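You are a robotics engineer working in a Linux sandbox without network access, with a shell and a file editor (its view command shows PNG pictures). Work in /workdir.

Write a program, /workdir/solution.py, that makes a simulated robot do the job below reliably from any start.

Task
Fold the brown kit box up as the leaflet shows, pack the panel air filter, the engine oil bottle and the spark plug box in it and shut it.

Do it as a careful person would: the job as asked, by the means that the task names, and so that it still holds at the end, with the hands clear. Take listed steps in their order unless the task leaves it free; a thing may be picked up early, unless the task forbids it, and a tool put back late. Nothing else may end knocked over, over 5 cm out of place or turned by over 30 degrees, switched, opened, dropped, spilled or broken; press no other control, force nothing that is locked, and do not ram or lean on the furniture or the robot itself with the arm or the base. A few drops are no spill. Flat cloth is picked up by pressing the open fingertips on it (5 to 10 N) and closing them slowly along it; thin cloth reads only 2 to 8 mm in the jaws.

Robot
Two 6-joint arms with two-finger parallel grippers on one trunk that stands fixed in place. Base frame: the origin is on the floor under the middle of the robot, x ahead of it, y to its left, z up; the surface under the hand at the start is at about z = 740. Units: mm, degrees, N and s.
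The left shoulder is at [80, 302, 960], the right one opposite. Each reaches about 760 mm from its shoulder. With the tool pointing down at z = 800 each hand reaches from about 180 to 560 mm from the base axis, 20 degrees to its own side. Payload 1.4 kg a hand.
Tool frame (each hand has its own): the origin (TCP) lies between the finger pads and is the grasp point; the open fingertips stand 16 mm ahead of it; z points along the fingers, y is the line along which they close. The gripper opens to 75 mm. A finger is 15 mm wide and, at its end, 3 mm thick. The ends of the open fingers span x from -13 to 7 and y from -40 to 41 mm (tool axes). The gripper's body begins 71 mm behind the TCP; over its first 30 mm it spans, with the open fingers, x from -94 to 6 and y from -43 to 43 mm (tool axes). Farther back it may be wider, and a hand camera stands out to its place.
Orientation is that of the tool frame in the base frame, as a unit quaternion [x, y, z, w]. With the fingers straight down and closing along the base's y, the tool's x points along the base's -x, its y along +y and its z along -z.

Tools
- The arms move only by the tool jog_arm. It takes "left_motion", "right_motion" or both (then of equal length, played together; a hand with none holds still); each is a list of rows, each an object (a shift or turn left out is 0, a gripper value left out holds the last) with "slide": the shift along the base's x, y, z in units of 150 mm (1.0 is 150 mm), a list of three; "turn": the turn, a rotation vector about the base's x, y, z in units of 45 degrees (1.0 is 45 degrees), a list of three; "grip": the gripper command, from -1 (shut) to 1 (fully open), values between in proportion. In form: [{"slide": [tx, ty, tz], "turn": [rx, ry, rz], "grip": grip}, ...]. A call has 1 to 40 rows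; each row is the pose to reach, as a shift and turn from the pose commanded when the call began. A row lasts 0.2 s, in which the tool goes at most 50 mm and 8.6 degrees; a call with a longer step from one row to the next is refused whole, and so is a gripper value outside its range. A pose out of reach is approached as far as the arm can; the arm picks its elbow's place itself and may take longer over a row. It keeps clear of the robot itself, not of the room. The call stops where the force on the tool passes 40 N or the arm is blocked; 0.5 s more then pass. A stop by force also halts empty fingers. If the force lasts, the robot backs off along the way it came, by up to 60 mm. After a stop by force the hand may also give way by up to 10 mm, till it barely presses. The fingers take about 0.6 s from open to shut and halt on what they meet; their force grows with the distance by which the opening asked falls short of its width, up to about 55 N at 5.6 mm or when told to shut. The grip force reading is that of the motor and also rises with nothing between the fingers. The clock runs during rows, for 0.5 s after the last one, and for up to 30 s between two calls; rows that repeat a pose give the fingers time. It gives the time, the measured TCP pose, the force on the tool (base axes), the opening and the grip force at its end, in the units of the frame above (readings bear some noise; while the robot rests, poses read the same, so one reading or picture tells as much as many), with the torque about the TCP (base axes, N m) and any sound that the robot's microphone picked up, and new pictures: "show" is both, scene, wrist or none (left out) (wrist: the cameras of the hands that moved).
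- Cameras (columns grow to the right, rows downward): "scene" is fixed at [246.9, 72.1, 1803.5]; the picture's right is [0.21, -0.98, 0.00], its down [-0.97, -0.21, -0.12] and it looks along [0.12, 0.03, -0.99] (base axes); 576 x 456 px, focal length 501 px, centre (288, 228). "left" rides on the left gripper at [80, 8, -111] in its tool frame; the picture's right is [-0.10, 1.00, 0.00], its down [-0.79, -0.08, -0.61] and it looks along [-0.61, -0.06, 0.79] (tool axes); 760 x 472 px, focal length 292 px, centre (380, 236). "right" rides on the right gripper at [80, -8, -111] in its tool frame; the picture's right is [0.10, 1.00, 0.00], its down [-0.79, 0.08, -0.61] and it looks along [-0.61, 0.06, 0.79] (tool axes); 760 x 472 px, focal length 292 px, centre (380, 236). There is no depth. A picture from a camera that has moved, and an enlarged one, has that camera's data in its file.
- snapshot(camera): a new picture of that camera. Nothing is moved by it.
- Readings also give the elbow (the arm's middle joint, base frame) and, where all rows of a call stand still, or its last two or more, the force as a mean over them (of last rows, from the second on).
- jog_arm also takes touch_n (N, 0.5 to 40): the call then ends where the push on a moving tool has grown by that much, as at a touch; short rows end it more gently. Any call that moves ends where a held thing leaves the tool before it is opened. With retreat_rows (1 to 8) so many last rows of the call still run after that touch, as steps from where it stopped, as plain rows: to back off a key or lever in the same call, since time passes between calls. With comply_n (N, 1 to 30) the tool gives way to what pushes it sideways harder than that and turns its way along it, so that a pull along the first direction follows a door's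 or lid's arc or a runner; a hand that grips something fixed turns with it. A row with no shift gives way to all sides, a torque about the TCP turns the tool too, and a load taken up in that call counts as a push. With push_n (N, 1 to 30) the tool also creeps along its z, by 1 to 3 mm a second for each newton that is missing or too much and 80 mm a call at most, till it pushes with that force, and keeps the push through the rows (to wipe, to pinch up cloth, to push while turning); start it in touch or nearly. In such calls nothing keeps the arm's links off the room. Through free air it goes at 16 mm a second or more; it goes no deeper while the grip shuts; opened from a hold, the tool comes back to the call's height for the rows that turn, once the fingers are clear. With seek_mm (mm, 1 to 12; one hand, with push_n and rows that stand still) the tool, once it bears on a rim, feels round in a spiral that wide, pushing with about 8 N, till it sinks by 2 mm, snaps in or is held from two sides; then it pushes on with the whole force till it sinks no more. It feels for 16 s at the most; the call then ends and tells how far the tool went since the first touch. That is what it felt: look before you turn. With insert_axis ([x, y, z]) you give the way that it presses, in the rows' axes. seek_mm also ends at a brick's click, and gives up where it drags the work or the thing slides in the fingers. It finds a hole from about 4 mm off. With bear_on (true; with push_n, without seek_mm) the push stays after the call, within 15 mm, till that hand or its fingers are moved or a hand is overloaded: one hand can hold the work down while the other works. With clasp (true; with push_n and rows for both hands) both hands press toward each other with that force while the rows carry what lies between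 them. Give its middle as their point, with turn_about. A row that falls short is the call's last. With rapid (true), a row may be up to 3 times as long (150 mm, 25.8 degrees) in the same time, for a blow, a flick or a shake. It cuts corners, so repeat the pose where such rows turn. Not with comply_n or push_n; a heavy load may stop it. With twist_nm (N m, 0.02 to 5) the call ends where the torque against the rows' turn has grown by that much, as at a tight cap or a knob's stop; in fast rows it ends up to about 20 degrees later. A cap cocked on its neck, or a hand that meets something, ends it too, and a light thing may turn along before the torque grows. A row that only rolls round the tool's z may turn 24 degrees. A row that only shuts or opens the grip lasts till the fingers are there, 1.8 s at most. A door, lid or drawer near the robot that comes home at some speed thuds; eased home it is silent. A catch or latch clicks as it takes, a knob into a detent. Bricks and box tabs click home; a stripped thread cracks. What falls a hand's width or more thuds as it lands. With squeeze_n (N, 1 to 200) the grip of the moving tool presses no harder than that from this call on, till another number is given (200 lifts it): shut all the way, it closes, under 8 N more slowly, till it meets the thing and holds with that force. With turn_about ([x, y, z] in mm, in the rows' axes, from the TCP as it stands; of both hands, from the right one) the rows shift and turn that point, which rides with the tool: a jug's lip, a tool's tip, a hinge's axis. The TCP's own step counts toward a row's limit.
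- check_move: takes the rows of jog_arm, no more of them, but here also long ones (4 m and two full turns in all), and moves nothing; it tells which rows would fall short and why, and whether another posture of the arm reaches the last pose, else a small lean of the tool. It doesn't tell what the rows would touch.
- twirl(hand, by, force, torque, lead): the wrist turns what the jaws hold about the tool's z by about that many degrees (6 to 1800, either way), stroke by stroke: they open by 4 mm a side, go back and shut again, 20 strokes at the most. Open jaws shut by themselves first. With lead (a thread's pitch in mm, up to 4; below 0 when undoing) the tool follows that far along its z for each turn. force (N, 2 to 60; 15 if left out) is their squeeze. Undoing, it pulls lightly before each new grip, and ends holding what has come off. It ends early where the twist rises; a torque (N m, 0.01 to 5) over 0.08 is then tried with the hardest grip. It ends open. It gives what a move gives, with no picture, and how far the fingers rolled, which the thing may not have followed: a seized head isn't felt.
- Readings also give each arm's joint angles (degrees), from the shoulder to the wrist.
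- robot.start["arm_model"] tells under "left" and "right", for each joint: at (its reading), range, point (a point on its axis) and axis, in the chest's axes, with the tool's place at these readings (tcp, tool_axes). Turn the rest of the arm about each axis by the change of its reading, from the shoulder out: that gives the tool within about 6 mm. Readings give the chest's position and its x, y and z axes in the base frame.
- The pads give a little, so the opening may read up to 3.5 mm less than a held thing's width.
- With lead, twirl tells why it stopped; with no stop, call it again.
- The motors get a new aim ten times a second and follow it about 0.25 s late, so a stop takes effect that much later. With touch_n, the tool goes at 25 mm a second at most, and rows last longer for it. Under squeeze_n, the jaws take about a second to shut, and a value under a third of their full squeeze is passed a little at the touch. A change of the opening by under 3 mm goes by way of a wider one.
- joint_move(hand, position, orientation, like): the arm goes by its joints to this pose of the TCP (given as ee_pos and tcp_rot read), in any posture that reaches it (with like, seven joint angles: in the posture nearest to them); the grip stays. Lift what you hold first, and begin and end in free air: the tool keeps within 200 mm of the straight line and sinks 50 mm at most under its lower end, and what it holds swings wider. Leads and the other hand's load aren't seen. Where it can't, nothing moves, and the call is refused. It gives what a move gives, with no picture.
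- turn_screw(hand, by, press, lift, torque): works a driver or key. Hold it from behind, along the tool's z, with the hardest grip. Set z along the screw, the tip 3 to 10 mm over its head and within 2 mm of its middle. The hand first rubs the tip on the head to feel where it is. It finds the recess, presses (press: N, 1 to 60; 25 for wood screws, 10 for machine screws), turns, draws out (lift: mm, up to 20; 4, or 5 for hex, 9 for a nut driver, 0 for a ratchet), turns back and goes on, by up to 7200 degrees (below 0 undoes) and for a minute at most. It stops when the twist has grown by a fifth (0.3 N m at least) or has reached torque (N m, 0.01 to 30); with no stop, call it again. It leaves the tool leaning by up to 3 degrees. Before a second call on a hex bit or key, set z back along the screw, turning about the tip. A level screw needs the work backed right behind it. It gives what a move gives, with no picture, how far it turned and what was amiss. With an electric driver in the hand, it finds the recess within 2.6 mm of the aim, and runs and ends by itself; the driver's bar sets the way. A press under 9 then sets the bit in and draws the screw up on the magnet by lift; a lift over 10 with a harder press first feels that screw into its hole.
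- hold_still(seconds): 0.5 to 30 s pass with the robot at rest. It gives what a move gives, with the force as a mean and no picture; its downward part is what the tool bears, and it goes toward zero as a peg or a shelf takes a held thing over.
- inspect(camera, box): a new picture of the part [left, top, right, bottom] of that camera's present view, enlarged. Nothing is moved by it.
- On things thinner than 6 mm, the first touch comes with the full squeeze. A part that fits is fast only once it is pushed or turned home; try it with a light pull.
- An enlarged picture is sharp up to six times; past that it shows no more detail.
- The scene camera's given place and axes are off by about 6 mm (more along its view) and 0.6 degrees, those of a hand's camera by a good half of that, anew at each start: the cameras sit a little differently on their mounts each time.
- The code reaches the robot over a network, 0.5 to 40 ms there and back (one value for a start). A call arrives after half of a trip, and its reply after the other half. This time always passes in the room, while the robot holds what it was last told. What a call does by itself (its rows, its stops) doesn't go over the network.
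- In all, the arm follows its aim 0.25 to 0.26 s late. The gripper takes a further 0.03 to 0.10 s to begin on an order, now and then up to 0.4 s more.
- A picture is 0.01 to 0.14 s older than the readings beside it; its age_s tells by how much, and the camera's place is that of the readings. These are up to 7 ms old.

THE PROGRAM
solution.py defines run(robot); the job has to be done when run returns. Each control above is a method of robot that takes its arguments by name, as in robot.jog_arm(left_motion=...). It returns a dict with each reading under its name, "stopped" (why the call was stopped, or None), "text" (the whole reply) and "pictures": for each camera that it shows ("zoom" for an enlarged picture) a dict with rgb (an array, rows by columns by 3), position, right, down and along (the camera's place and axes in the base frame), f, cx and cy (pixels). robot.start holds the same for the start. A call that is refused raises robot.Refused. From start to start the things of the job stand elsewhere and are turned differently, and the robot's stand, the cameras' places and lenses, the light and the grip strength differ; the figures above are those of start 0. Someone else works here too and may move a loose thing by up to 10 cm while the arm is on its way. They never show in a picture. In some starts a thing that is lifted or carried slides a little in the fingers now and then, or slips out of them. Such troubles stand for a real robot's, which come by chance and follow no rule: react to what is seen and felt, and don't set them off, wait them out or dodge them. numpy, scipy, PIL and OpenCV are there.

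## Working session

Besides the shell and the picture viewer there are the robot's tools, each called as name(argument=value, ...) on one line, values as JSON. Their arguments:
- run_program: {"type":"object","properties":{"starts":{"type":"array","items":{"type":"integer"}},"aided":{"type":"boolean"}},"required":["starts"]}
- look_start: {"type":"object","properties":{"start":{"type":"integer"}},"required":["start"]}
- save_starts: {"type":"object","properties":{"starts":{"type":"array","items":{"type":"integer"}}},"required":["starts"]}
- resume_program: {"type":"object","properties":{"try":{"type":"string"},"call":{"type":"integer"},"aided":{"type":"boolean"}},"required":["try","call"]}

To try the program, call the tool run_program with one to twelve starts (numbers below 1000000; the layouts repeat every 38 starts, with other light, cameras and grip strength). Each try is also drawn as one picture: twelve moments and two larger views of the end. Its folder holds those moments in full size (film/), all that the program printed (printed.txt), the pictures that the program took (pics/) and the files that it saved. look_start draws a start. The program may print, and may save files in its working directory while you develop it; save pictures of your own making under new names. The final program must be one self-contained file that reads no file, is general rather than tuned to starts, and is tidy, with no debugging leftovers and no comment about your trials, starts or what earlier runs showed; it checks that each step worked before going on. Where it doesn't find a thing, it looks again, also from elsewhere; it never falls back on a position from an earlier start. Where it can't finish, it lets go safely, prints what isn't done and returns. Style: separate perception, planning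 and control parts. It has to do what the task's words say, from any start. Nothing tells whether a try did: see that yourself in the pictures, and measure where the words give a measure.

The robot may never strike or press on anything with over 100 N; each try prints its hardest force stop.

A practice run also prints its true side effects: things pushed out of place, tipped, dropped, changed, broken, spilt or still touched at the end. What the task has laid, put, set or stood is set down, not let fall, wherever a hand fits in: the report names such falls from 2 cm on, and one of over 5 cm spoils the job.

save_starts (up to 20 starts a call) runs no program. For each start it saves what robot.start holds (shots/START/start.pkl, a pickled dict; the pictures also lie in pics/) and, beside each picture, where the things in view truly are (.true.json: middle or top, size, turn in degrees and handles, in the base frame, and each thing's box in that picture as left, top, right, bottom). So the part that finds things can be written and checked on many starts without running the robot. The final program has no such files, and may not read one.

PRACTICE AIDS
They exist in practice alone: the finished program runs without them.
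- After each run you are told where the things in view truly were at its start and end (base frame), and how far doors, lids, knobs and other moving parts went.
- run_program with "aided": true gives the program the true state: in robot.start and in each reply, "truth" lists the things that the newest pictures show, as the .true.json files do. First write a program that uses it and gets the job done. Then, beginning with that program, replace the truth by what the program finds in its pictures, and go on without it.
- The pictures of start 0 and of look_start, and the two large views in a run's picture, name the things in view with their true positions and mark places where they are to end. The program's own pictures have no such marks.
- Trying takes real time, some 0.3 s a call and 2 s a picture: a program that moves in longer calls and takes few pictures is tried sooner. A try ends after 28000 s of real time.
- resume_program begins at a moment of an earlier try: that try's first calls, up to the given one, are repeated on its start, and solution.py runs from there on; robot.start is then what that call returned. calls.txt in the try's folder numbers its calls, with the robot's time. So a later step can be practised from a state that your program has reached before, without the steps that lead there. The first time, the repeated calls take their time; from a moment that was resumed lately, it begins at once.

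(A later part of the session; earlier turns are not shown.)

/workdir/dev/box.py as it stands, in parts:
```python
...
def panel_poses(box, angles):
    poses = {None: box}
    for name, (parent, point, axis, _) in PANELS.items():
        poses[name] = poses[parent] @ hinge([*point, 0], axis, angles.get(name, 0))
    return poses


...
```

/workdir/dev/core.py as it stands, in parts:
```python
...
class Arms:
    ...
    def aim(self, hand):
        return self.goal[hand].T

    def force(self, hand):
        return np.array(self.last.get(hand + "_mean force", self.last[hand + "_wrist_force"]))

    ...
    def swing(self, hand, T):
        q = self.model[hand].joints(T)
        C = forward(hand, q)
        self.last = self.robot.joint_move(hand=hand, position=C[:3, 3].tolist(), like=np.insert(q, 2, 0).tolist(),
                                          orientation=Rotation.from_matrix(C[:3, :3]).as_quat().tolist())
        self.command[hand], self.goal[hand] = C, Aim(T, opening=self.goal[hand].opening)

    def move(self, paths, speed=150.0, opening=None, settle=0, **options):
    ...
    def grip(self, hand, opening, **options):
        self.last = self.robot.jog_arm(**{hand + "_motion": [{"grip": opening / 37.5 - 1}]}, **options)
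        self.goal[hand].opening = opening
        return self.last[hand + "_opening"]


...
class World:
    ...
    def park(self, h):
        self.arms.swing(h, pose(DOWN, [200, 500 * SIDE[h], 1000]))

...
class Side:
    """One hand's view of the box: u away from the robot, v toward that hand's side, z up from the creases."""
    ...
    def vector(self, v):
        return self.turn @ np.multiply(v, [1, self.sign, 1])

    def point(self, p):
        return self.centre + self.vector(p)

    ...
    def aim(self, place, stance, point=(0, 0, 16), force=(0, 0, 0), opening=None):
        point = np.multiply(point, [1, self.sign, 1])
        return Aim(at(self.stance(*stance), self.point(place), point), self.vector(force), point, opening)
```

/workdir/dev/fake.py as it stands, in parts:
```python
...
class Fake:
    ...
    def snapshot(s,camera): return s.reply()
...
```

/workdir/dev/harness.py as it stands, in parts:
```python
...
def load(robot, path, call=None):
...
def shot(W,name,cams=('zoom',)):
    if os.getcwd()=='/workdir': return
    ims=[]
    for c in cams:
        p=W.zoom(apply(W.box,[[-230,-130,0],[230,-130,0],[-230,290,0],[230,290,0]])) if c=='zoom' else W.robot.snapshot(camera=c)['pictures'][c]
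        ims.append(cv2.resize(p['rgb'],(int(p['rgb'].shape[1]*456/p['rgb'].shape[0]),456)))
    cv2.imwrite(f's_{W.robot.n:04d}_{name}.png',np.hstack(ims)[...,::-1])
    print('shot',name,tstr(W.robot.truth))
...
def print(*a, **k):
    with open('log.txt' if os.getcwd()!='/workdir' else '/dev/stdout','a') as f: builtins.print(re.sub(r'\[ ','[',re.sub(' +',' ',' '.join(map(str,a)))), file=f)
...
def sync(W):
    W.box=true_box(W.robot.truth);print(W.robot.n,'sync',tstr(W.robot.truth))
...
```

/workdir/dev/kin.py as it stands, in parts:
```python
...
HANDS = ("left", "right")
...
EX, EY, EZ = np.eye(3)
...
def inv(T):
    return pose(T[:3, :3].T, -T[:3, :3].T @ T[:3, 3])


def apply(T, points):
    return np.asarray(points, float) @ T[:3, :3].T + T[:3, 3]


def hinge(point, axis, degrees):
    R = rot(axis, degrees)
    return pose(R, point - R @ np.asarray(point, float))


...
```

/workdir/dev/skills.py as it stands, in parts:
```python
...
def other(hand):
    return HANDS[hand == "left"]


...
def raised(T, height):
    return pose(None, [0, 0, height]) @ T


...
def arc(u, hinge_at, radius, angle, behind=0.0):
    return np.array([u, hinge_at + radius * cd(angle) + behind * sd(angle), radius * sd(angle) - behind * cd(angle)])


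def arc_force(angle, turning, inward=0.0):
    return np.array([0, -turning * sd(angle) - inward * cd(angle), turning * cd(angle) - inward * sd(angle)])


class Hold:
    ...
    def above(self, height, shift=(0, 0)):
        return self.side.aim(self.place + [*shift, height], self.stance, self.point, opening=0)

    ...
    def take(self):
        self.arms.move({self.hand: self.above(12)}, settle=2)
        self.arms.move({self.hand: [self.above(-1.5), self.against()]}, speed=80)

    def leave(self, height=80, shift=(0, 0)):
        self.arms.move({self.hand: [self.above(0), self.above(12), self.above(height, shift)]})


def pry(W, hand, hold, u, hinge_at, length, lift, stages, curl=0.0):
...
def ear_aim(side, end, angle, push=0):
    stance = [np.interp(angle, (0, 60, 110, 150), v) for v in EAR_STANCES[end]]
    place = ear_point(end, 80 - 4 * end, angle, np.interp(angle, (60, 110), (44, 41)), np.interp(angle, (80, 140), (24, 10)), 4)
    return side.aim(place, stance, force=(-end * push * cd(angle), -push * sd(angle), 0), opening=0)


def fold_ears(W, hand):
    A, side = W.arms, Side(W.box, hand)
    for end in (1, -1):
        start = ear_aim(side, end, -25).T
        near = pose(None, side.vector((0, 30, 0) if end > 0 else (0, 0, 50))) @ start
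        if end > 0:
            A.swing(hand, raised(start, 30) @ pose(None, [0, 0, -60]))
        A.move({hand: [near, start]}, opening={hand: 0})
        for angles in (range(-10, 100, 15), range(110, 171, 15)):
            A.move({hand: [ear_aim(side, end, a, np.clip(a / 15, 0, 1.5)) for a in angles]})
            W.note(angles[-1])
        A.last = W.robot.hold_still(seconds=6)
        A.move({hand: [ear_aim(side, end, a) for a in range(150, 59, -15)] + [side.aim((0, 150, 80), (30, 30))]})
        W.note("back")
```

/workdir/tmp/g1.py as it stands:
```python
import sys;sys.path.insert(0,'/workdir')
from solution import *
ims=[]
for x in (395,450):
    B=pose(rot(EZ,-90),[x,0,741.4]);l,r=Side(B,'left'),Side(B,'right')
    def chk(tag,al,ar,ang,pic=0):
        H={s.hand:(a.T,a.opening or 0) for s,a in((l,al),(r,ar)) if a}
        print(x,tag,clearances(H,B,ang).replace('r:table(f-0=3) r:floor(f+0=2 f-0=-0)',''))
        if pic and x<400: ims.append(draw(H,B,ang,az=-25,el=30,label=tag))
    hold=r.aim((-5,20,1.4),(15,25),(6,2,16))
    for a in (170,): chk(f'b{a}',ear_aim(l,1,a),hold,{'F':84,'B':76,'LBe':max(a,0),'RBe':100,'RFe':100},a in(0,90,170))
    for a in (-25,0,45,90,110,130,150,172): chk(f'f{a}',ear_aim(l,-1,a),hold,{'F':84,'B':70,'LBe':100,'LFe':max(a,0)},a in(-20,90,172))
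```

resume_program(try="049_start26", call=129, aided=true)

```text
start 26: the program ran to its end; ended at 281 s after 35 calls; force stops 0; side effects: none; picture: runs/051_start26/film.png
truly, at the start (base frame, mm): brown kit box middle [351.0, -29.0, 741.0], turned -103.0 degrees; panel air filter middle [518.0, 199.0, 750.0], turned 10.0 degrees; brown kit box inside top [355.0, -29.0, 743.0], turned -103.0 degrees; engine oil bottle middle [455.0, -308.0, 752.0], turned 67.0 degrees; spark plug box middle [294.0, 295.0, 752.0], turned -84.0 degrees; brown kit box right outer wall middle [324.0, -148.0, 741.0], turned to -0.0 degrees (shut 90.0, open 0.0); brown kit box right wall top middle [317.0, -180.0, 741.0], turned to 0.0 degrees (shut 90.0, open 0.0); brown kit box right front ear middle [241.0, -123.0, 741.0], turned to -0.0 degrees (shut 90.0, open 0.0); brown kit box right inner wall middle [310.0, -211.0, 741.0], turned to 0.0 degrees (shut 90.0, open 0.0); brown kit box right back ear middle [410.0, -161.0, 741.0], turned to 0.0 degrees (shut 90.0, open 0.0); brown kit box front wall middle [265.0, -10.0, 741.0], turned to 0.0 degrees (shut 90.0, open 0.0); brown kit box back wall middle [437.0, -48.0, 741.0], turned to -0.0 degrees (shut 90.0, open 0.0); brown kit box left front ear middle [292.0, 104.0, 741.0], turned to -0.0 degrees (shut 90.0, open 0.0); brown kit box right lid wing middle [500.0, -168.0, 741.0], turned to 0.0 degrees (shut 90.0, open 0.0); brown kit box lid middle [521.0, -67.0, 741.0], turned to -0.0 degrees (shut 90.0, open 0.0); brown kit box left outer wall middle [378.0, 91.0, 741.0], turned to -0.0 degrees (shut 90.0, open 0.0)
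truly, at the end (base frame, mm): brown kit box middle [414.0, 3.0, 742.0], turned -90.0 degrees; panel air filter middle [519.0, 238.0, 750.0], turned -2.0 degrees; brown kit box inside top [418.0, 3.0, 743.0], turned -90.0 degrees; engine oil bottle middle [447.0, -327.0, 752.0], turned 72.0 degrees; spark plug box middle [294.0, 295.0, 752.0], turned -84.0 degrees
truly, parts that move: brown kit box right outer wall turns from 90 (shut) to 0 (open) degrees: -0 at the start, -0 to -0 on the way, 0 at the end; brown kit box right wall top turns from 90 (shut) to 0 (open) degrees: 0 at the start, 0 to 0.3 on the way, 0.2 at the end; brown kit box right front ear turns from 90 (shut) to 0 (open) degrees: -0 at the start, -0.7 to 172 on the way, 101.7 at the end; brown kit box right inner wall turns from 90 (shut) to 0 (open) degrees: 0 at the start, 0 to 0 on the way, -0 at the end; brown kit box right back ear turns from 90 (shut) to 0 (open) degrees: 0 at the start, -1 to 170.1 on the way, 80.9 at the end; brown kit box front wall turns from 90 (shut) to 0 (open) degrees: 0 at the start, 0 to 83.7 on the way, 74.6 at the end; brown kit box back wall turns from 90 (shut) to 0 (open) degrees: -0 at the start, -0 to 74.3 on the way, 63.7 at the end; brown kit box left front ear turns from 90 (shut) to 0 (open) degrees: -0 at the start, -0.7 to 172 on the way, 101.6 at the end
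```

```bash
cd /workdir; ./lg
```

```text
runs/051_start26
130 sync box [416, 3, 741] -90 t0 
136 95 l e[0 -2 2] F[0 -1 2] o0.0 r e[-1 2 -2] F[-1 0 -11] o0.0 box [415, 3, 741] -90 t0 LFe=-1 RFe=-1 LBe=98 RBe=-1
137 170 l e[3 0 2] F[4 -2 -2] o0.0 r e[-1 2 -2] F[-1 0 -11] o0.0 box [415, 3, 741] -90 t0 B=69 lid=-1 RFe=-1 LBe=169 RBe=-1
139 back l e[0 0 1] F[0 0 2] o0.0 r e[-2 2 -2] F[-1 0 -11] o0.0 box [415, 3, 741] -90 t0 LFe=-1 RFe=-1 LBe=100 RBe=-1
141 95 l e[-2 -1 1] F[2 -1 -1] o0.0 r e[-2 1 -2] F[0 1 -11] o0.0 box [415, 3, 741] -90 t0 F=84 LFe=99 RFe=-1 LBe=100 RBe=-1
142 170 l e[2 -2 0] F[-6 -1 0] o0.0 r e[-1 2 -2] F[-1 0 -11] o0.0 box [415, 3, 741] -90 t0 F=73 B=69 LFe=172 RFe=-1 LBe=101 RBe=-1
144 back l e[1 -1 0] F[0 0 2] o0.0 r e[-2 2 -2] F[0 0 -11] o0.0 box [415, 3, 741] -90 t0 LFe=102 RFe=-1 LBe=80 RBe=-1
151 95 l e[-1 2 -2] F[0 -1 -13] o0.0 r e[2 -3 2] F[-3 0 3] o0.0 box [414, 3, 741] -90 t0 LFe=102 RFe=-1 LBe=80 RBe=101
152 170 l e[-1 2 -2] F[0 0 -11] o0.0 r e[3 2 3] F[3 -1 -2] o0.0 box [414, 3, 741] -90 t0 B=68 lid=-1 LFe=102 LBe=80 RBe=169
154 back l e[-1 2 -1] F[0 -1 -13] o0.0 r e[0 0 0] F[-1 0 2] o0.0 box [415, 3, 741] -90 t0 LFe=102 LBe=80 RBe=100
156 95 l e[-1 2 -2] F[0 0 -12] o0.0 r e[-1 -2 1] F[2 -2 -1] o0.0 box [415, 3, 741] -90 t0 F=83 LFe=102 RFe=101 LBe=80 RBe=100
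157 170 l e[-1 2 -1] F[-1 0 -12] o0.0 r e[0 -1 1] F[-4 1 2] o0.0 box [414, 3, 741] -90 t0 F=75 B=70 LFe=102 RFe=172 LBe=80 RBe=102
159 back l e[-1 2 -2] F[0 -1 -12] o0.0 r e[1 0 0] F[0 1 1] o0.0 box [414, 3, 741] -90 t0 LFe=102 RFe=102 LBe=80 RBe=81
shot a box [414, 3, 742] -90 t0 
last call 163
real 171
```

```bash
cd /workdir; python3 - <<'E'
s=open('dev/skills.py').read()
s=s.replace('''        A.move({hand: [ear_aim(side, end, a) for a in range(150, 59, -15)] + [side.aim((0, 150, 80), (30, 30))]})
''','''        if end > 0:
            A.move({hand: [ear_aim(side, end, a) for a in range(150, 59, -15)] + [side.aim((0, 150, 80), (30, 30))]})
        else:
            A.move({hand: [raised(ear_aim(side, end, a).T, z) for a, z in ((150, 8), (130, 18), (110, 20), (90, 22), (90, 70))]})
''')
s+='''

def wall_aim(side, angle, push=0):
    """Angles up to 90 raise the outer wall; the next 180 roll the inner wall over."""
    over = max(angle - 90, 0)
    place = arc(0, 93.2, 58, min(angle, 90)) + arc(0, 0, 6.8, angle - over / 2) + arc(0, 0, 43, angle, np.interp(angle, (150, 200), (4, 1.4)))
    opening = np.interp(angle, (110, 160), (0, 1)) * (np.interp(angle, (180, 230), (104, 95)) - place[1])
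    stance = np.interp(angle, (20, 180), (15, 27)), np.interp(angle, (20, 90, 170, 215), (58, 45, 15, 0))
    return side.aim(place, stance, (0, -max(opening, 0) / 2, 16), arc_force(angle, push), max(opening, 0))


def fold_side(W, hand):
    A, side = W.arms, Side(W.box, hand)
    hold = Hold(W, other(hand), 0, 52, (15, 0))
    A.swing(hold.hand, hold.above(110).T)
    hold.take()
    pry(W, hand, hold, 0, 93.2, 121.7, 1.5, ((24, 7.5), (42, 7)), 0.04)
    A.move({hand: [side.aim((0, 245, 25), (5, 20), (0, 20, 16)), side.aim((0, 240, 12), (15, 58), opening=0), side.aim((0, 202, 10), (15, 58))]})
    for angles in (range(15, 91, 15), (105, 120, 135), (150, 165, 180), (195, 210), (225, 240), (250, 260), (270,)):
        A.move({hand: [wall_aim(side, a, np.interp(a, (15, 30, 90, 110, 180, 230), (0, 1.5, 1.5, 3.5, 3.5, 0))) for a in angles]}, speed=80)
        W.note(angles[-1])
    A.grip(hand, 0, squeeze_n=25)
    W.note("shut")
    A.grip(hand, 40, squeeze_n=200)
    W.note("open")
    A.move({hand: raised(A.aim(hand), 90)})
    hold.leave(100)
'''
open('dev/skills.py','w').write(s)
E
cat > dev/e16.py <<'E'
def main(robot):
    W=load(robot,'049_start26',call=129);A=W.arms;robot=W.robot
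    robot.snapshot(camera='scene');sync(W)
    for h in HANDS:
        hold=Hold(W,other(h),-10,125,(20,30),(6,2,16),14)
        A.swing(hold.hand,hold.above(90).T);hold.take()
        fold_ears(W,h)
        hold.leave(90)
    W.park('right');robot.snapshot(camera='left');sync(W)
    fold_side(W,'left')
    for h in HANDS: W.park(h)
    shot(W,'a',('zoom',))
E
./mk dev/e16.py
```

```text
dry ok 122 s
```

resume_program(try="049_start26", call=129, aided=true)

```text
start 26: the program ran to its end; ended at 316 s after 62 calls; force stops 0; side effects: none; picture: runs/052_start26/film.png
truly, at the start (base frame, mm): brown kit box middle [351.0, -29.0, 741.0], turned -103.0 degrees; panel air filter middle [518.0, 199.0, 750.0], turned 10.0 degrees; brown kit box inside top [355.0, -29.0, 743.0], turned -103.0 degrees; engine oil bottle middle [455.0, -308.0, 752.0], turned 67.0 degrees; spark plug box middle [294.0, 295.0, 752.0], turned -84.0 degrees; brown kit box right outer wall middle [324.0, -148.0, 741.0], turned to -0.0 degrees (shut 90.0, open 0.0); brown kit box right wall top middle [317.0, -180.0, 741.0], turned to 0.0 degrees (shut 90.0, open 0.0); brown kit box right front ear middle [241.0, -123.0, 741.0], turned to -0.0 degrees (shut 90.0, open 0.0); brown kit box right inner wall middle [310.0, -211.0, 741.0], turned to 0.0 degrees (shut 90.0, open 0.0); brown kit box right back ear middle [410.0, -161.0, 741.0], turned to 0.0 degrees (shut 90.0, open 0.0); brown kit box front wall middle [265.0, -10.0, 741.0], turned to 0.0 degrees (shut 90.0, open 0.0); brown kit box back wall middle [437.0, -48.0, 741.0], turned to -0.0 degrees (shut 90.0, open 0.0); brown kit box left front ear middle [292.0, 104.0, 741.0], turned to -0.0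 degrees (shut 90.0, open 0.0); brown kit box right lid wing middle [500.0, -168.0, 741.0], turned to 0.0 degrees (shut 90.0, open 0.0); brown kit box lid middle [521.0, -67.0, 741.0], turned to -0.0 degrees (shut 90.0, open 0.0); brown kit box left outer wall middle [378.0, 91.0, 741.0], turned to -0.0 degrees (shut 90.0, open 0.0)
truly, at the end (base frame, mm): brown kit box middle [414.0, 3.0, 741.0], turned -90.0 degrees; panel air filter middle [519.0, 238.0, 750.0], turned -2.0 degrees; brown kit box inside top [418.0, 3.0, 743.0], turned -90.0 degrees; engine oil bottle middle [447.0, -327.0, 752.0], turned 72.0 degrees; spark plug box middle [294.0, 295.0, 752.0], turned -84.0 degrees
truly, parts that move: brown kit box right outer wall turns from 90 (shut) to 0 (open) degrees: -0 at the start, -0 to -0 on the way, 0 at the end; brown kit box right wall top turns from 90 (shut) to 0 (open) degrees: 0 at the start, 0 to 0.2 on the way, 0.2 at the end; brown kit box right front ear turns from 90 (shut) to 0 (open) degrees: -0 at the start, -0.7 to 172 on the way, 101.7 at the end; brown kit box right inner wall turns from 90 (shut) to 0 (open) degrees: 0 at the start, 0 to 0 on the way, -0 at the end; brown kit box right back ear turns from 90 (shut) to 0 (open) degrees: 0 at the start, -1 to 170.5 on the way, 100.7 at the end; brown kit box front wall turns from 90 (shut) to 0 (open) degrees: 0 at the start, 0 to 83.7 on the way, 75.3 at the end; brown kit box back wall turns from 90 (shut) to 0 (open) degrees: -0 at the start, -0 to 74.3 on the way, 67.7 at the end; brown kit box left front ear turns from 90 (shut) to 0 (open) degrees: -0 at the start, -0.7 to 172 on the way, 89.7 at the end
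```

```bash
cd /workdir; ./lg | grep -v -E "^1[345][0-9] (95|170)"
```

```text
runs/052_start26
130 sync box [416, 3, 741] -90 t0 
139 back l e[1 1 2] F[-2 0 1] o0.0 r e[-1 2 -2] F[-1 0 -10] o0.0 box [415, 3, 741] -90 t0 LFe=-1 RFe=-1 LBe=100 RBe=-1
144 back l e[0 1 1] F[0 0 2] o0.0 r e[-2 2 -2] F[0 0 -10] o0.0 box [414, 3, 741] -90 t0 F=73 LFe=102 RFe=-1 LBe=100 RBe=-1
154 back l e[-2 2 -2] F[-1 1 -11] o0.0 r e[0 0 0] F[1 0 1] o0.0 box [414, 3, 741] -90 t0 LFe=102 LBe=100 RBe=101
159 back l e[-2 2 -2] F[0 0 -12] o0.0 r e[0 1 0] F[-1 0 2] o0.0 box [414, 3, 741] -90 t0 F=75 LFe=102 RFe=102 LBe=100 RBe=101
162 sync box [414, 3, 742] -90 t0 F=75 B=68 lid=-1 tuck=-1 LFe=102 RFe=102 LBe=100
171 pried l e[-2 -5 0] F[1 -5 0] o39.9 r e[-1 -1 -1] F[-2 -4 -17] o0.0 box [414, 3, 741] -90 t0 F=75 B=68 LFe=102 RFe=102 LBe=100 RBe=101 Lo=10 Lt=15 Li=14
172 set l e[-1 1 -1] F[3 -2 0] o39.7 r e[0 0 -1] F[-1 1 -18] o0.0 box [414, 3, 741] -90 t0 F=75 B=68 LFe=102 RFe=102 LBe=100 RBe=101 Lt=1 Li=1
174 pried l e[2 -21 0] F[0 -1 1] o39.7 r e[-3 0 -2] F[1 -5 -15] o0.0 box [414, 3, 741] -90 t0 F=75 B=68 LFe=102 RFe=102 LBe=100 RBe=101 Lo=1
175 set l e[-1 -1 -1] F[3 0 -1] o39.7 r e[-1 2 -1] F[1 -2 -17] o0.0 box [414, 3, 741] -90 t0 F=75 B=68 LFe=102 RFe=102 LBe=100 RBe=101 Lo=1
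177 90 l e[-1 -3 2] F[0 0 2] o0.0 r e[-1 1 -1] F[1 1 -17] o0.0 box [414, 3, 741] -90 t0 F=75 B=68 LFe=102 RFe=102 LBe=100 RBe=101 Lo=1
178 135 l e[-4 -3 -1] F[1 -1 1] o21.0 r e[-1 2 -1] F[1 -1 -16] o0.0 box [414, 3, 741] -90 t0 F=75 B=68 LFe=102 RFe=102 LBe=100 RBe=101 Lo=1
179 180 l e[-6 6 -6] F[3 -1 -1] o58.8 r e[-1 1 -1] F[0 0 -16] o0.0 box [414, 3, 741] -90 t0 F=75 B=68 LFe=102 RFe=102 LBe=100 RBe=101 Lo=1
180 210 l e[-3 6 -3] F[3 -3 -1] o48.7 r e[-1 0 -1] F[0 1 -17] o0.0 box [414, 3, 741] -90 t0 F=75 B=68 LFe=102 RFe=102 LBe=100 RBe=101 Lo=1
181 240 l e[0 1 0] F[0 0 -1] o30.7 r e[-1 1 -1] F[1 0 -17] o0.0 box [414, 3, 741] -90 t0 F=75 B=68 LFe=102 RFe=102 LBe=100 RBe=101 Lo=1
182 260 l e[0 1 -1] F[0 2 -2] o17.6 r e[-1 1 -1] F[0 0 -17] o0.0 box [414, 3, 741] -90 t0 F=75 B=68 LFe=100 RFe=102 LBe=100 RBe=101 Lo=1
183 270 l e[0 0 -1] F[-1 1 -1] o9.4 r e[-1 2 -1] F[0 -1 -17] o0.0 box [414, 3, 741] -90 t0 F=75 B=68 LFe=93 RFe=102 LBe=100 RBe=101 Lo=1
184 shut l e[0 0 -2] F[0 1 0] o2.1 r e[-1 1 -1] F[0 0 -17] o0.0 box [414, 3, 741] -90 t0 F=75 B=68 LFe=90 RFe=102 LBe=100 RBe=101 Lo=1
185 open l e[0 0 -2] F[-1 1 2] o40.1 r e[-1 1 -1] F[0 0 -17] o0.0 box [414, 3, 741] -90 t0 F=75 B=68 LFe=90 RFe=102 LBe=100 RBe=101 Lo=1
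shot a box [414, 3, 741] -90 t0 
last call 190
real 240
```

```bash
cd /workdir; python3 - <<'E'
s=open('dev/skills.py').read()
s=s[:s.index('def fold_side')]+'''class FrontGrip:
    """A hand that holds the box by its front wall, on its own side of the notch."""

    def __init__(self, W, hand):
        self.arms, self.hand, self.side = W.arms, hand, Side(W.box, hand)

    def aim(self, u=-59, z=30, force=(0, 0, 0), opening=0):
        return self.side.aim((u, 42, z), (0, 35, 0, 90), force=force, opening=opening)

    def take(self):
        self.arms.swing(self.hand, self.aim(-68, 100).T)
        self.arms.move({self.hand: [self.aim(-68, 80, opening=50)] * 3 + [self.aim(-68, opening=50), self.aim(-63, opening=24), self.aim(opening=8)]}, settle=1)
        self.arms.grip(self.hand, 0)

    def tilted(self, angle):
        return hinge(self.side.point((0, 215, 0)), -self.side.sign * self.side.vector(EX), angle) @ self.aim().T

    def against(self, force=(0, 0, 0)):
        return self.aim(force=(0, 0.7 * force[1], -10))

    def leave(self):
        self.arms.move({self.hand: self.aim()})
        self.arms.grip(self.hand, 40)
        self.arms.move({self.hand: self.aim(z=110, opening=40)})


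def fold_side(W, hand):
    A, side = W.arms, Side(W.box, hand)
    hold = FrontGrip(W, other(hand))
    hold.take()
    W.note("held")
    A.swing(hand, side.aim((0, 250, 60), (15, 58)).T)
    A.move({hand: side.aim((0, 240, 10), (15, 58), opening=0), hold.hand: hold.tilted(6)}, settle=2)
    W.note("tilted")
    A.move({hand: side.aim((0, 200, 10), (15, 58))})
    A.move({hold.hand: [hold.aim(), hold.against()]}, speed=60)
    W.note("down")
    for angles in ((15, 30, 45), (60, 75, 90), (105, 120, 135), (150, 165, 180), (195, 210), (225, 240), (250, 260), (270,)):
        pushes = np.interp(angles, (15, 30, 90, 110, 180, 230), (0, 1.5, 1.5, 3.5, 3.5, 0))
        A.move({hand: [wall_aim(side, a, f) for a, f in zip(angles, pushes)], hold.hand: [hold.against(arc_force(a, f)) for a, f in zip(angles, pushes)]}, speed=80)
        W.note(angles[-1])
    A.grip(hand, 0, squeeze_n=25)
    W.note("shut")
    A.grip(hand, 40, squeeze_n=200)
    W.note("open")
    A.move({hand: raised(A.aim(hand), 90)})
    hold.leave()
'''
open('dev/skills.py','w').write(s)
E
cat > dev/e16.py <<'E'
def main(robot):
    W=load(robot,'052_start26',call=161);A=W.arms;robot=W.robot
    robot.snapshot(camera='scene');sync(W);W.park('left')
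    fold_side(W,'left')
    for h in HANDS: W.park(h)
    shot(W,'a',('zoom',))
E
./mk dev/e16.py
```

```text
dry ok 31 s
```

resume_program(try="052_start26", call=161, aided=true)

```text
start 26: the program ran to its end; ended at 294 s after 16 calls; force stops 1, the hardest at 42 N; side effects: kit box front is still touched; kit box left side is still touched; kit box left inner is still touched; picture: runs/053_start26/film.png
truly, at the start (base frame, mm): brown kit box middle [351.0, -29.0, 741.0], turned -103.0 degrees; panel air filter middle [518.0, 199.0, 750.0], turned 10.0 degrees; brown kit box inside top [355.0, -29.0, 743.0], turned -103.0 degrees; engine oil bottle middle [455.0, -308.0, 752.0], turned 67.0 degrees; spark plug box middle [294.0, 295.0, 752.0], turned -84.0 degrees; brown kit box right outer wall middle [324.0, -148.0, 741.0], turned to -0.0 degrees (shut 90.0, open 0.0); brown kit box right wall top middle [317.0, -180.0, 741.0], turned to 0.0 degrees (shut 90.0, open 0.0); brown kit box right front ear middle [241.0, -123.0, 741.0], turned to -0.0 degrees (shut 90.0, open 0.0); brown kit box right inner wall middle [310.0, -211.0, 741.0], turned to 0.0 degrees (shut 90.0, open 0.0); brown kit box right back ear middle [410.0, -161.0, 741.0], turned to 0.0 degrees (shut 90.0, open 0.0); brown kit box front wall middle [265.0, -10.0, 741.0], turned to 0.0 degrees (shut 90.0, open 0.0); brown kit box back wall middle [437.0, -48.0, 741.0], turned to -0.0 degrees (shut 90.0, open 0.0); brown kit box left front ear middle [292.0, 104.0, 741.0], turned to -0.0 degrees (shut 90.0, open 0.0); brown kit box right lid wing middle [500.0, -168.0, 741.0], turned to 0.0 degrees (shut 90.0, open 0.0); brown kit box lid middle [521.0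, -67.0, 741.0], turned to -0.0 degrees (shut 90.0, open 0.0); brown kit box left outer wall middle [378.0, 91.0, 741.0], turned to -0.0 degrees (shut 90.0, open 0.0)
truly, at the end (base frame, mm): brown kit box middle [414.0, 1.0, 742.0], turned -90.0 degrees; panel air filter middle [519.0, 238.0, 750.0], turned -2.0 degrees; brown kit box inside top [418.0, 1.0, 743.0], turned -90.0 degrees; engine oil bottle middle [447.0, -327.0, 752.0], turned 72.0 degrees; spark plug box middle [294.0, 295.0, 752.0], turned -84.0 degrees; brown kit box left inner wall middle [414.0, 66.0, 792.0], turned to 98.1 degrees (shut 90.0, open 0.0); brown kit box left wall top middle [414.0, 93.0, 803.0], turned to 20.0 degrees (shut 90.0, open 0.0); brown kit box left outer wall middle [414.0, 94.0, 771.0], turned to 90.5 degrees (shut 90.0, open 0.0); brown kit box left front ear middle [380.0, 84.0, 769.0], turned to 105.9 degrees (shut 90.0, open 0.0); brown kit box right front ear middle [381.0, -84.0, 769.0], turned to 101.5 degrees (shut 90.0, open 0.0); brown kit box front wall middle [355.0, 1.0, 770.0], turned to 90.1 degrees (shut 90.0, open 0.0); brown kit box left back ear middle [459.0, 90.0, 777.0], turned to 92.3 degrees (shut 90.0, open 0.0); brown kit box right outer wall middle [414.0, -121.0, 742.0], turned to 0.8 degrees (shut 90.0, open 0.0); brown kit box back wall middle [484.0, 1.0, 769.0], turned to 67.9 degrees (shut 90.0, open 0.0); brown kit box right back ear middle [460.0, -84.0, 777.0], turned to 100.5 degrees (shut 90.0, open 0.0); brown kit box left lid wing middle [518.0, 105.0, 849.0], turned to 0.0 degrees (shut 90.0, open 0.0)
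truly, parts that move: brown kit box right outer wall turns from 90 (shut) to 0 (open) degrees: -0 at the start, -0 to 3.9 on the way, 0.8 at the end; brown kit box right wall top turns from 90 (shut) to 0 (open) degrees: 0 at the start, 0 to 0.6 on the way, 0.6 at the end; brown kit box right front ear turns from 90 (shut) to 0 (open) degrees: -0 at the start, -0.7 to 172 on the way, 101.5 at the end; brown kit box right inner wall turns from 90 (shut) to 0 (open) degrees: 0 at the start, 0 to 0.4 on the way, 0.4 at the end; brown kit box right back ear turns from 90 (shut) to 0 (open) degrees: 0 at the start, -1 to 170.5 on the way, 100.5 at the end; brown kit box front wall turns from 90 (shut) to 0 (open) degrees: 0 at the start, 0 to 90.3 on the way, 90.1 at the end; brown kit box back wall turns from 90 (shut) to 0 (open) degrees: -0 at the start, -0 to 74.3 on the way, 67.9 at the end; brown kit box left front ear turns from 90 (shut) to 0 (open) degrees: -0 at the start, -0.7 to 172 on the way, 105.9 at the end
```

```bash
cd /workdir; ./lg
```

```text
runs/053_start26
162 sync box [414, 3, 742] -90 t0 F=75 B=68 lid=-1 tuck=-1 LFe=102 RFe=102 LBe=100
166 held r e[-1 0 0] F[3 -1 -1] o2.5 box [412, 4, 742] -90 t0 F=90 B=68 lid=-1 LFe=102 RFe=102 LBe=100 RBe=100
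168 tilted l e[-1 0 -1] F[1 0 -1] o0.0 r e[0 2 -1] F[-2 1 2] o2.5 box [412, 1, 757] -89 t7 F=85 B=68 LFe=102 RFe=102 RBe=100 Ro=4
170 down l e[-1 0 -1] F[-2 -2 3] o0.0 r e[2 1 1] F[-1 -1 -13] o2.5 box [414, 1, 742] -90 t0 F=90 B=68 LFe=102 RFe=102 LBe=100 RBe=100 Lo=8 Lt=4 Li=4 Ro=1
171 45 l e[0 0 1] F[-3 -2 2] o0.0 r e[1 2 0] F[1 -4 -12] o2.5 box [414, 1, 742] -90 t0 F=90 B=68 LFe=102 RFe=102 LBe=100 RBe=100 Lo=37 Lt=9 Li=8 Ro=1
172 90 l e[0 -2 2] F[1 -2 2] o0.0 r e[2 0 1] F[0 -1 -14] o2.5 box [414, 1, 742] -90 t0 F=90 LFe=102 RFe=102 LBe=100 RBe=100 Lo=83 Lt=7 Li=6 Ro=1
173 135 l e[-1 -4 1] F[0 -2 -2] o20.4 r e[2 1 0] F[-2 -4 -13] o2.5 box [414, 1, 741] -90 t0 F=90 LFe=102 RFe=102 LBe=100 RBe=100 Lo=91 Lt=27 Li=14 Ro=1
174 180 l e[-1 -1 -1] F[2 -1 -2] o58.4 r e[2 1 1] F[-1 -2 -14] o2.5 box [414, 1, 741] -90 t0 F=90 B=68 LFe=102 RFe=102 LBe=97 RBe=100 Lo=90 Lt=47 Li=44 Ro=1
175 210 l e[2 -5 4] F[4 -1 -9] o49.6 r e[3 1 1] F[0 0 -16] o2.5 box [414, 1, 741] -90 t0 F=90 B=68 LFe=103 RFe=102 LBe=94 RBe=100 Lo=91 Lt=27 Li=88 Ro=1
run:954 main:991 fold_side:796 move:368 RuntimeError('stopped in row 2 (left hand): the force on the tool passed its limit at 42 N (the readings are from after the stop); the commanded pose is now the measured one')
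last call 176
real 53
```

```bash
cd /workdir; python3 - <<'E'
s=open('dev/skills.py').read()
s=s.replace('''    A.swing(hand, side.aim((0, 250, 60), (15, 58)).T)
''','''    A.swing(hand, side.aim((110, 190, 70), (10, 55)).T)
    A.move({hand: [side.aim((u, v, 40), (10, 55), opening=0) for u, v in ((135, 170), (135, 72), (95, 72))]})
    A.move({hand: side.aim((70, 72, 40), (10, 55))}, speed=50, settle=5)
    W.note("upright")
    A.move({hand: side.aim((105, 72, 40), (10, 55))}, speed=30)
    W.note("left")
    A.move({hand: [side.aim((u, v, 40), (10, 55)) for u, v in ((105, 200), (0, 250))]})
''')
s=s.replace("((15, 30, 45), (60, 75, 90), (105, 120, 135), (150, 165, 180), (195, 210)","(np.arange(15, 181, 15), (195, 210)")
open('dev/skills.py','w').write(s)
E
./mk dev/e16.py
```

```text
dry ok 37 s
```

resume_program(try="052_start26", call=161, aided=true)

```text
start 26: the program ran to its end; ended at 312 s after 28 calls; force stops 0; side effects: none; picture: runs/054_start26/film.png
truly, at the start (base frame, mm): brown kit box middle [351.0, -29.0, 741.0], turned -103.0 degrees; panel air filter middle [518.0, 199.0, 750.0], turned 10.0 degrees; brown kit box inside top [355.0, -29.0, 743.0], turned -103.0 degrees; engine oil bottle middle [455.0, -308.0, 752.0], turned 67.0 degrees; spark plug box middle [294.0, 295.0, 752.0], turned -84.0 degrees; brown kit box right outer wall middle [324.0, -148.0, 741.0], turned to -0.0 degrees (shut 90.0, open 0.0); brown kit box right wall top middle [317.0, -180.0, 741.0], turned to 0.0 degrees (shut 90.0, open 0.0); brown kit box right front ear middle [241.0, -123.0, 741.0], turned to -0.0 degrees (shut 90.0, open 0.0); brown kit box right inner wall middle [310.0, -211.0, 741.0], turned to 0.0 degrees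 (shut 90.0, open 0.0); brown kit box right back ear middle [410.0, -161.0, 741.0], turned to 0.0 degrees (shut 90.0, open 0.0); brown kit box front wall middle [265.0, -10.0, 741.0], turned to 0.0 degrees (shut 90.0, open 0.0); brown kit box back wall middle [437.0, -48.0, 741.0], turned to -0.0 degrees (shut 90.0, open 0.0); brown kit box left front ear middle [292.0, 104.0, 741.0], turned to -0.0 degrees (shut 90.0, open 0.0); brown kit box right lid wing middle [500.0, -168.0, 741.0], turned to 0.0 degrees (shut 90.0, open 0.0); brown kit box lid middle [521.0, -67.0, 741.0], turned to -0.0 degrees (shut 90.0, open 0.0); brown kit box left outer wall middle [378.0, 91.0, 741.0], turned to -0.0 degrees (shut 90.0, open 0.0)
truly, at the end (base frame, mm): brown kit box middle [414.0, 1.0, 741.0], turned -90.0 degrees; panel air filter middle [519.0, 238.0, 750.0], turned -2.0 degrees; brown kit box inside top [418.0, 1.0, 743.0], turned -90.0 degrees; engine oil bottle middle [447.0, -327.0, 752.0], turned 72.0 degrees; spark plug box middle [294.0, 295.0, 752.0], turned -84.0 degrees
truly, parts that move: brown kit box right outer wall turns from 90 (shut) to 0 (open) degrees: -0 at the start, -0 to 4.1 on the way, 0.8 at the end; brown kit box right wall top turns from 90 (shut) to 0 (open) degrees: 0 at the start, 0 to 0.8 on the way, 0.8 at the end; brown kit box right front ear turns from 90 (shut) to 0 (open) degrees: -0 at the start, -0 to 101.7 on the way, 101.5 at the end; brown kit box right inner wall turns from 90 (shut) to 0 (open) degrees: 0 at the start, 0 to 0.6 on the way, 0.6 at the end; brown kit box right back ear turns from 90 (shut) to 0 (open) degrees: 0 at the start, 0 to 100.7 on the way, 100.5 at the end; brown kit box front wall turns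 from 90 (shut) to 0 (open) degrees: 0 at the start, 0 to 90.3 on the way, 84.2 at the end; brown kit box back wall turns from 90 (shut) to 0 (open) degrees: -0 at the start, -0 to 92.3 on the way, 77.1 at the end; brown kit box left front ear turns from 90 (shut) to 0 (open) degrees: -0 at the start, -0 to 101.7 on the way, 91.7 at the end
```

```bash
cd /workdir; ./lg
```

```text
runs/054_start26
162 sync box [414, 3, 742] -90 t0 F=75 B=68 lid=-1 tuck=-1 LFe=102 RFe=102 LBe=100
166 held r e[-1 0 0] F[2 -1 -2] o2.5 box [412, 3, 742] -90 t0 F=90 B=68 lid=-1 LFe=102 RFe=102 LBe=100 RBe=100
169 upright l e[1 0 -1] F[-4 -1 2] o0.0 r e[0 0 0] F[2 -1 -2] o2.5 box [412, 4, 742] -89 t0 F=90 B=92 lid=3 Lw=3 LFe=102 RFe=102 LBe=100 RBe=100
170 left l e[0 0 0] F[4 0 -1] o0.0 r e[0 0 0] F[1 0 -2] o2.5 box [412, 4, 741] -89 t0 F=90 B=78 lid=3 Lw=2 RFe=102 LBe=100 RBe=100
172 tilted l e[-1 0 0] F[0 0 -1] o0.0 r e[0 1 -1] F[-1 1 2] o2.5 box [412, 2, 757] -89 t7 F=86 B=76 LFe=102 RFe=102 RBe=100 Ro=4 Rt=1
174 down l e[-1 0 -1] F[0 0 2] o0.0 r e[2 1 1] F[-1 -1 -14] o2.5 box [413, 1, 742] -90 t0 F=90 B=76 LFe=102 RFe=102 LBe=100 RBe=100 Lo=8 Lt=4 Li=4 Ro=1 Rt=1
175 180 l e[0 -1 0] F[0 1 -4] o58.8 r e[2 1 0] F[-1 -3 -14] o2.5 box [413, 1, 741] -90 t0 F=90 B=76 Lw=2 LFe=102 RFe=102 LBe=100 RBe=100 Lo=90 Lt=65 Li=22 Ro=1
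176 210 l e[0 -1 1] F[1 -1 -4] o48.9 r e[2 1 1] F[0 -1 -15] o2.5 box [413, 1, 741] -90 t0 F=90 B=76 Lw=2 LFe=102 RFe=102 LBe=96 RBe=100 Lo=91 Lt=47 Li=74 Ro=1
177 240 l e[5 -4 10] F[5 -2 -20] o32.1 r e[1 2 -1] F[2 -4 -12] o2.5 box [413, 1, 741] -90 t0 F=90 B=76 Lw=2 LFe=100 RFe=102 LBe=92 RBe=100 Lo=90 Lt=42 Li=99 Ro=1
178 260 l e[4 -4 11] F[10 -5 -28] o22.3 r e[1 1 0] F[2 -4 -13] o2.5 box [413, 1, 741] -90 t0 F=90 B=77 Lw=2 LFe=94 RFe=102 LBe=89 RBe=100 Lo=90 Lt=40 Li=114 Ro=1
179 270 l e[6 -9 14] F[8 0 -28] o18.1 r e[1 1 -1] F[2 -3 -12] o2.5 box [413, 1, 741] -90 t0 F=90 B=77 Lw=2 LFe=92 RFe=102 LBe=90 RBe=100 Lo=90 Lt=44 Li=118 Ro=1
180 shut l e[5 -7 13] F[9 -3 -28] o17.4 r e[1 1 0] F[2 -3 -13] o2.5 box [413, 1, 741] -90 t0 F=90 B=78 Lw=2 LFe=92 RFe=102 LBe=90 RBe=100 Lo=90 Lt=48 Li=115 Ro=1
181 open l e[6 -9 5] F[3 1 -9] o40.5 r e[1 1 0] F[1 -3 -13] o2.5 box [414, 1, 741] -90 t0 F=90 B=79 Lw=2 LFe=92 RFe=102 LBe=89 RBe=100 Lo=89 Lt=44 Li=108 Ro=1
shot a box [414, 1, 741] -90 t0 
last call 188
real 97
```

```bash
cd /workdir; python3 - <<'E'
s=open('dev/skills.py').read()
s=s[:s.index('def fold_side')]+'''class EarGrip(FrontGrip):
    """A hand that holds the box by the back ear on its own side, and so keeps the back wall upright."""

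    def aim(self, wall=92, z=0, force=(0, 0, 0), opening=0):
        aim = self.side.aim((22, 85, 14), (39, 0, -7), force=force, opening=opening)
        aim.T = raised(hinge(self.side.point((59, 0, 0)), self.side.turn @ EY, 92 - wall) @ aim.T, z)
        return aim

    def take(self):
        A, hand = self.arms, self.hand
        A.swing(hand, self.aim(80, 80).T)
        A.move({hand: [self.aim(76, 55, opening=40)] * 3 + [self.aim(68, opening=40), self.aim(68, opening=10)]}, settle=1)
        A.grip(hand, 0, squeeze_n=6)
        A.move({hand: [self.aim(a) for a in (74, 80, 86, 92)] + [self.against()]}, speed=50)
        A.grip(hand, 0, squeeze_n=200)

    def leave(self):
        self.arms.move({self.hand: self.aim()})
        self.arms.grip(self.hand, 36)
        self.arms.move({self.hand: self.aim(z=70, opening=36)})


def fold_side(W, hand):
    A, side = W.arms, Side(W.box, hand)
    hold = EarGrip(W, other(hand))
    hold.take()
    W.note("held")
    front = FrontGrip(W, hand)
    front.take()
    front.leave()
    A.swing(hand, side.aim((0, 250, 60), (15, 58)).T)
    A.move({hand: side.aim((0, 240, 10), (15, 58), opening=0), hold.hand: hold.tilted(6)}, settle=2)
    W.note("tilted")
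    A.move({hand: side.aim((0, 200, 10), (15, 58))})
    A.move({hold.hand: [hold.aim(), hold.against()]}, speed=60)
    W.note("down")
    for angles in (np.arange(15, 76, 15), (90, 105, 120, 135), (150, 165, 180), (195, 210), (225, 240), (250, 260), (270,)):
        pushes = np.interp(angles, (15, 30, 90, 110, 180, 230), (0, 1.5, 1.5, 2.5, 3.5, 0))
        A.move({hand: [wall_aim(side, a, f) for a, f in zip(angles, pushes)], hold.hand: [hold.against(arc_force(a, f)) for a, f in zip(angles, pushes)]}, speed=80)
        W.note(angles[-1])
    A.grip(hand, 0, squeeze_n=25)
    W.note("shut")
    A.grip(hand, 40, squeeze_n=200)
    W.note("open")
    A.move({hand: raised(A.aim(hand), 90)})
    hold.leave()
'''
open('dev/skills.py','w').write(s)
E
./mk dev/e16.py; python3 - <<'E'
s=open('/workdir/tmp/g1.py').read()
s=s[:s.index("    hold=")]+'''    class W: box=B;arms=None
    g=EarGrip(W,'right')
    for w,z,o in ((76,55,40),(68,0,40),(68,0,3),(92,0,3)): chk(f'{w}',wall_aim(l,180),g.aim(w,z,opening=o),{'F':84,'B':max(w,72),'RBe':97,'RFe':102,'Lo':90,'Lt':60,'Li':30,'LFe':100,'LBe':100})
    print(apply(inv(panel_poses(B,{'B':92,'RBe':97})['RBe'])@g.aim().T,[[0,0,16],[0,0,-20],[-20,0,0]]))
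'''
open('/workdir/tmp/g1.py','w').write(s)
E
python3 tmp/g1.py
```

```text
dry ok 40 s
395 76 l:Li(f-0=-0)
395 68 l:Li(f-0=-0) r:lid(f+2=0 f+3=-1 body=-1) r:Rw(f-3=-1 body=-1)
395 68 l:Li(f-0=-0) r:lid(f+2=2 f+3=-1 body=-1) r:RBe(f+0=1 f+1=1 f-0=-1 f-1=-1) r:Rw(f+3=-1 f-3=-1 body=-1)
395 92 l:lid(f-3=-1 body=-0) l:tuck(f-3=1 body=1) l:Lw(f+3=1 body=0) l:Li(f-0=-0) r:lid(f+3=-1 body=-1) r:RFe(f+1=3 f+2=-1 f+3=3 f-2=1 f-3=2) r:RBe(f+0=1 f+1=1 f-0=-1 f-1=-1) r:Rw(f+3=0 f-3=1 body=2)
[[126.8 74.3 0.5]
 [148.5 103. 0.6]
 [120.5 99.1 0.6]]
450 76 l:Li(f-0=-0)
450 68 l:Li(f-0=-0) r:lid(f+2=0 f+3=-1 body=-1) r:Rw(f-3=-1 body=-1)
450 68 l:Li(f-0=-0) r:lid(f+2=2 f+3=-1 body=-1) r:RBe(f+0=1 f+1=1 f-0=-1 f-1=-1) r:Rw(f+3=-1 f-3=-1 body=-1)
450 92 l:lid(f-3=-1 body=-0) l:tuck(f-3=1 body=1) l:Lw(f+3=1 body=0) l:Li(f-0=-0) r:lid(f+3=-1 body=-1) r:RFe(f+1=3 f+2=-1 f+3=3 f-2=1 f-3=2) r:RBe(f+0=1 f+1=1 f-0=-1 f-1=-1) r:Rw(f+3=0 f-3=1 body=2)
[[126.8 74.3 0.5]
 [148.5 103. 0.6]
 [120.5 99.1 0.6]]
```

```bash
cd /workdir; sed -i 's/(22, 85, 14), (39, 0, -7)/(20, 85, 14), (44, 0, -7)/; s/np.interp(angle, (20, 180), (15, 27))/np.interp(angle, (20, 130), (15, 34))/' dev/skills.py; ./mk dev/e16.py
```

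```text
dry ok 39 s
```

resume_program(try="052_start26", call=161, aided=true)

```text
start 26: the program ran to its end; ended at 308 s after 23 calls; force stops 1, the hardest at 46 N; side effects: kit box right front ear is still touched; kit box right back ear is still touched; kit box left side is still touched; kit box left inner is still touched; picture: runs/055_start26/film.png
truly, at the start (base frame, mm): brown kit box middle [351.0, -29.0, 741.0], turned -103.0 degrees; panel air filter middle [518.0, 199.0, 750.0], turned 10.0 degrees; brown kit box inside top [355.0, -29.0, 743.0], turned -103.0 degrees; engine oil bottle middle [455.0, -308.0, 752.0], turned 67.0 degrees; spark plug box middle [294.0, 295.0, 752.0], turned -84.0 degrees; brown kit box right outer wall middle [324.0, -148.0, 741.0], turned to -0.0 degrees (shut 90.0, open 0.0); brown kit box right wall top middle [317.0, -180.0, 741.0], turned to 0.0 degrees (shut 90.0, open 0.0); brown kit box right front ear middle [241.0, -123.0, 741.0], turned to -0.0 degrees (shut 90.0, open 0.0); brown kit box right inner wall middle [310.0, -211.0, 741.0], turned to 0.0 degrees (shut 90.0, open 0.0); brown kit box right back ear middle [410.0, -161.0, 741.0], turned to 0.0 degrees (shut 90.0, open 0.0); brown kit box front wall middle [265.0, -10.0, 741.0], turned to 0.0 degrees (shut 90.0, open 0.0); brown kit box back wall middle [437.0, -48.0, 741.0], turned to -0.0 degrees (shut 90.0, open 0.0); brown kit box left front ear middle [292.0, 104.0, 741.0], turned to -0.0 degrees (shut 90.0, open 0.0); brown kit box right lid wing middle [500.0, -168.0, 741.0], turned to 0.0 degrees (shut 90.0, open 0.0); brown kit box lid middle [521.0, -67.0, 741.0], turned to -0.0 degrees (shut 90.0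, open 0.0); brown kit box left outer wall middle [378.0, 91.0, 741.0], turned to -0.0 degrees (shut 90.0, open 0.0)
truly, at the end (base frame, mm): brown kit box middle [421.0, 4.0, 742.0], turned -92.0 degrees; panel air filter middle [519.0, 238.0, 750.0], turned -2.0 degrees; brown kit box inside top [425.0, 4.0, 743.0], turned -92.0 degrees; engine oil bottle middle [447.0, -327.0, 752.0], turned 72.0 degrees; spark plug box middle [294.0, 295.0, 752.0], turned -84.0 degrees; brown kit box left inner wall middle [423.0, 70.0, 794.0], turned to 111.1 degrees (shut 90.0, open 0.0); brown kit box right back ear middle [449.0, -85.0, 768.0], turned to 94.6 degrees (shut 90.0, open 0.0); brown kit box left wall top middle [424.0, 96.0, 803.0], turned to 3.4 degrees (shut 90.0, open 0.0); brown kit box left outer wall middle [424.0, 97.0, 771.0], turned to 91.1 degrees (shut 90.0, open 0.0); brown kit box left front ear middle [383.0, 91.0, 774.0], turned to 100.5 degrees (shut 90.0, open 0.0); brown kit box right outer wall middle [416.0, -118.0, 742.0], turned to 0.8 degrees (shut 90.0, open 0.0); brown kit box right front ear middle [377.0, -81.0, 775.0], turned to 96.8 degrees (shut 90.0, open 0.0); brown kit box left back ear middle [457.0, 84.0, 768.0], turned to 109.8 degrees (shut 90.0, open 0.0); brown kit box right wall top middle [414.0, -151.0, 742.0], turned to 0.9 degrees (shut 90.0, open 0.0); brown kit box front wall middle [355.0, 7.0, 769.0], turned to 76.5 degrees (shut 90.0, open 0.0); brown kit box left lid wing middle [485.0, 105.0, 858.0], turned to -2.6 degrees (shut 90.0, open 0.0)
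truly, parts that move: brown kit box right outer wall turns from 90 (shut) to 0 (open) degrees: -0 at the start, -0 to 2.8 on the way, 0.8 at the end; brown kit box right wall top turns from 90 (shut) to 0 (open) degrees: 0 at the start, 0 to 0.9 on the way, 0.9 at the end; brown kit box right front ear turns from 90 (shut) to 0 (open) degrees: -0 at the start, -0 to 101.7 on the way, 96.8 at the end; brown kit box right inner wall turns from 90 (shut) to 0 (open) degrees: 0 at the start, 0 to 0.7 on the way, 0.7 at the end; brown kit box right back ear turns from 90 (shut) to 0 (open) degrees: 0 at the start, 0 to 100.7 on the way, 94.6 at the end; brown kit box front wall turns from 90 (shut) to 0 (open) degrees: 0 at the start, 0 to 76.5 on the way, 76.5 at the end; brown kit box back wall turns from 90 (shut) to 0 (open) degrees: -0 at the start, -0 to 92 on the way, 91.9 at the end; brown kit box left front ear turns from 90 (shut) to 0 (open) degrees: -0 at the start, -0 to 104.5 on the way, 100.5 at the end
```

```bash
cd /workdir; ./lg
```

```text
runs/055_start26
162 sync box [414, 3, 742] -90 t0 F=75 B=68 lid=-1 tuck=-1 LFe=102 RFe=102 LBe=100
168 held r e[0 -2 -1] F[-2 1 -9] o2.1 box [414, 3, 741] -89 t0 F=75 B=92 lid=-1 LFe=102 RFe=101 LBe=100 RBe=97
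176 tilted l e[-1 0 0] F[0 -1 -1] o0.0 r e[-2 3 -2] F[-1 1 0] o2.1 box [416, 3, 756] -91 t7 F=76 B=87 RFe=98 RBe=95 Ro=3 Rt=1 Ri=1
178 down l e[0 0 -1] F[0 1 0] o0.0 r e[0 -1 -1] F[-2 -1 -9] o2.1 box [418, 4, 741] -91 t0 F=76 B=92 RFe=99 RBe=96 Lo=9 Lt=5 Li=4 Ro=1 Rt=1 Ri=1
179 75 l e[-1 -1 2] F[-2 -1 2] o0.0 r e[0 -1 -1] F[-1 -2 -11] o2.1 box [418, 4, 741] -91 t0 B=92 LFe=102 RFe=99 RBe=96 Lo=69 Lt=8 Li=7 Ro=1 Rt=1 Ri=1
180 135 l e[-2 -3 2] F[3 -2 -3] o19.9 r e[0 0 -1] F[0 -4 -10] o2.1 box [418, 4, 741] -91 t0 B=92 Lw=-5 LFe=102 RFe=99 LBe=100 RBe=96 Lo=91 Lt=18 Li=27 Ro=1 Rt=1
181 180 l e[-1 -1 -1] F[1 0 -2] o58.8 r e[-1 1 -2] F[2 -2 -8] o2.1 box [418, 4, 742] -91 t0 B=92 Lw=-3 LFe=102 RFe=98 LBe=100 RBe=95 Lo=91 Lt=22 Li=71 Ro=1 Rt=1
182 210 l e[3 -4 7] F[6 -2 -14] o49.1 r e[0 0 -2] F[-1 0 -8] o2.1 box [418, 4, 741] -91 t0 F=76 Lw=-3 LFe=104 RFe=98 LBe=107 RBe=95 Lo=91 Lt=12 Li=100 Ro=1 Rt=1
run:979 main:1016 fold_side:821 move:368 RuntimeError('stopped in row 2 (left hand): the force on the tool passed its limit at 46 N (the readings are from after the stop); the commanded pose is now the measured one')
last call 183
real 75
```

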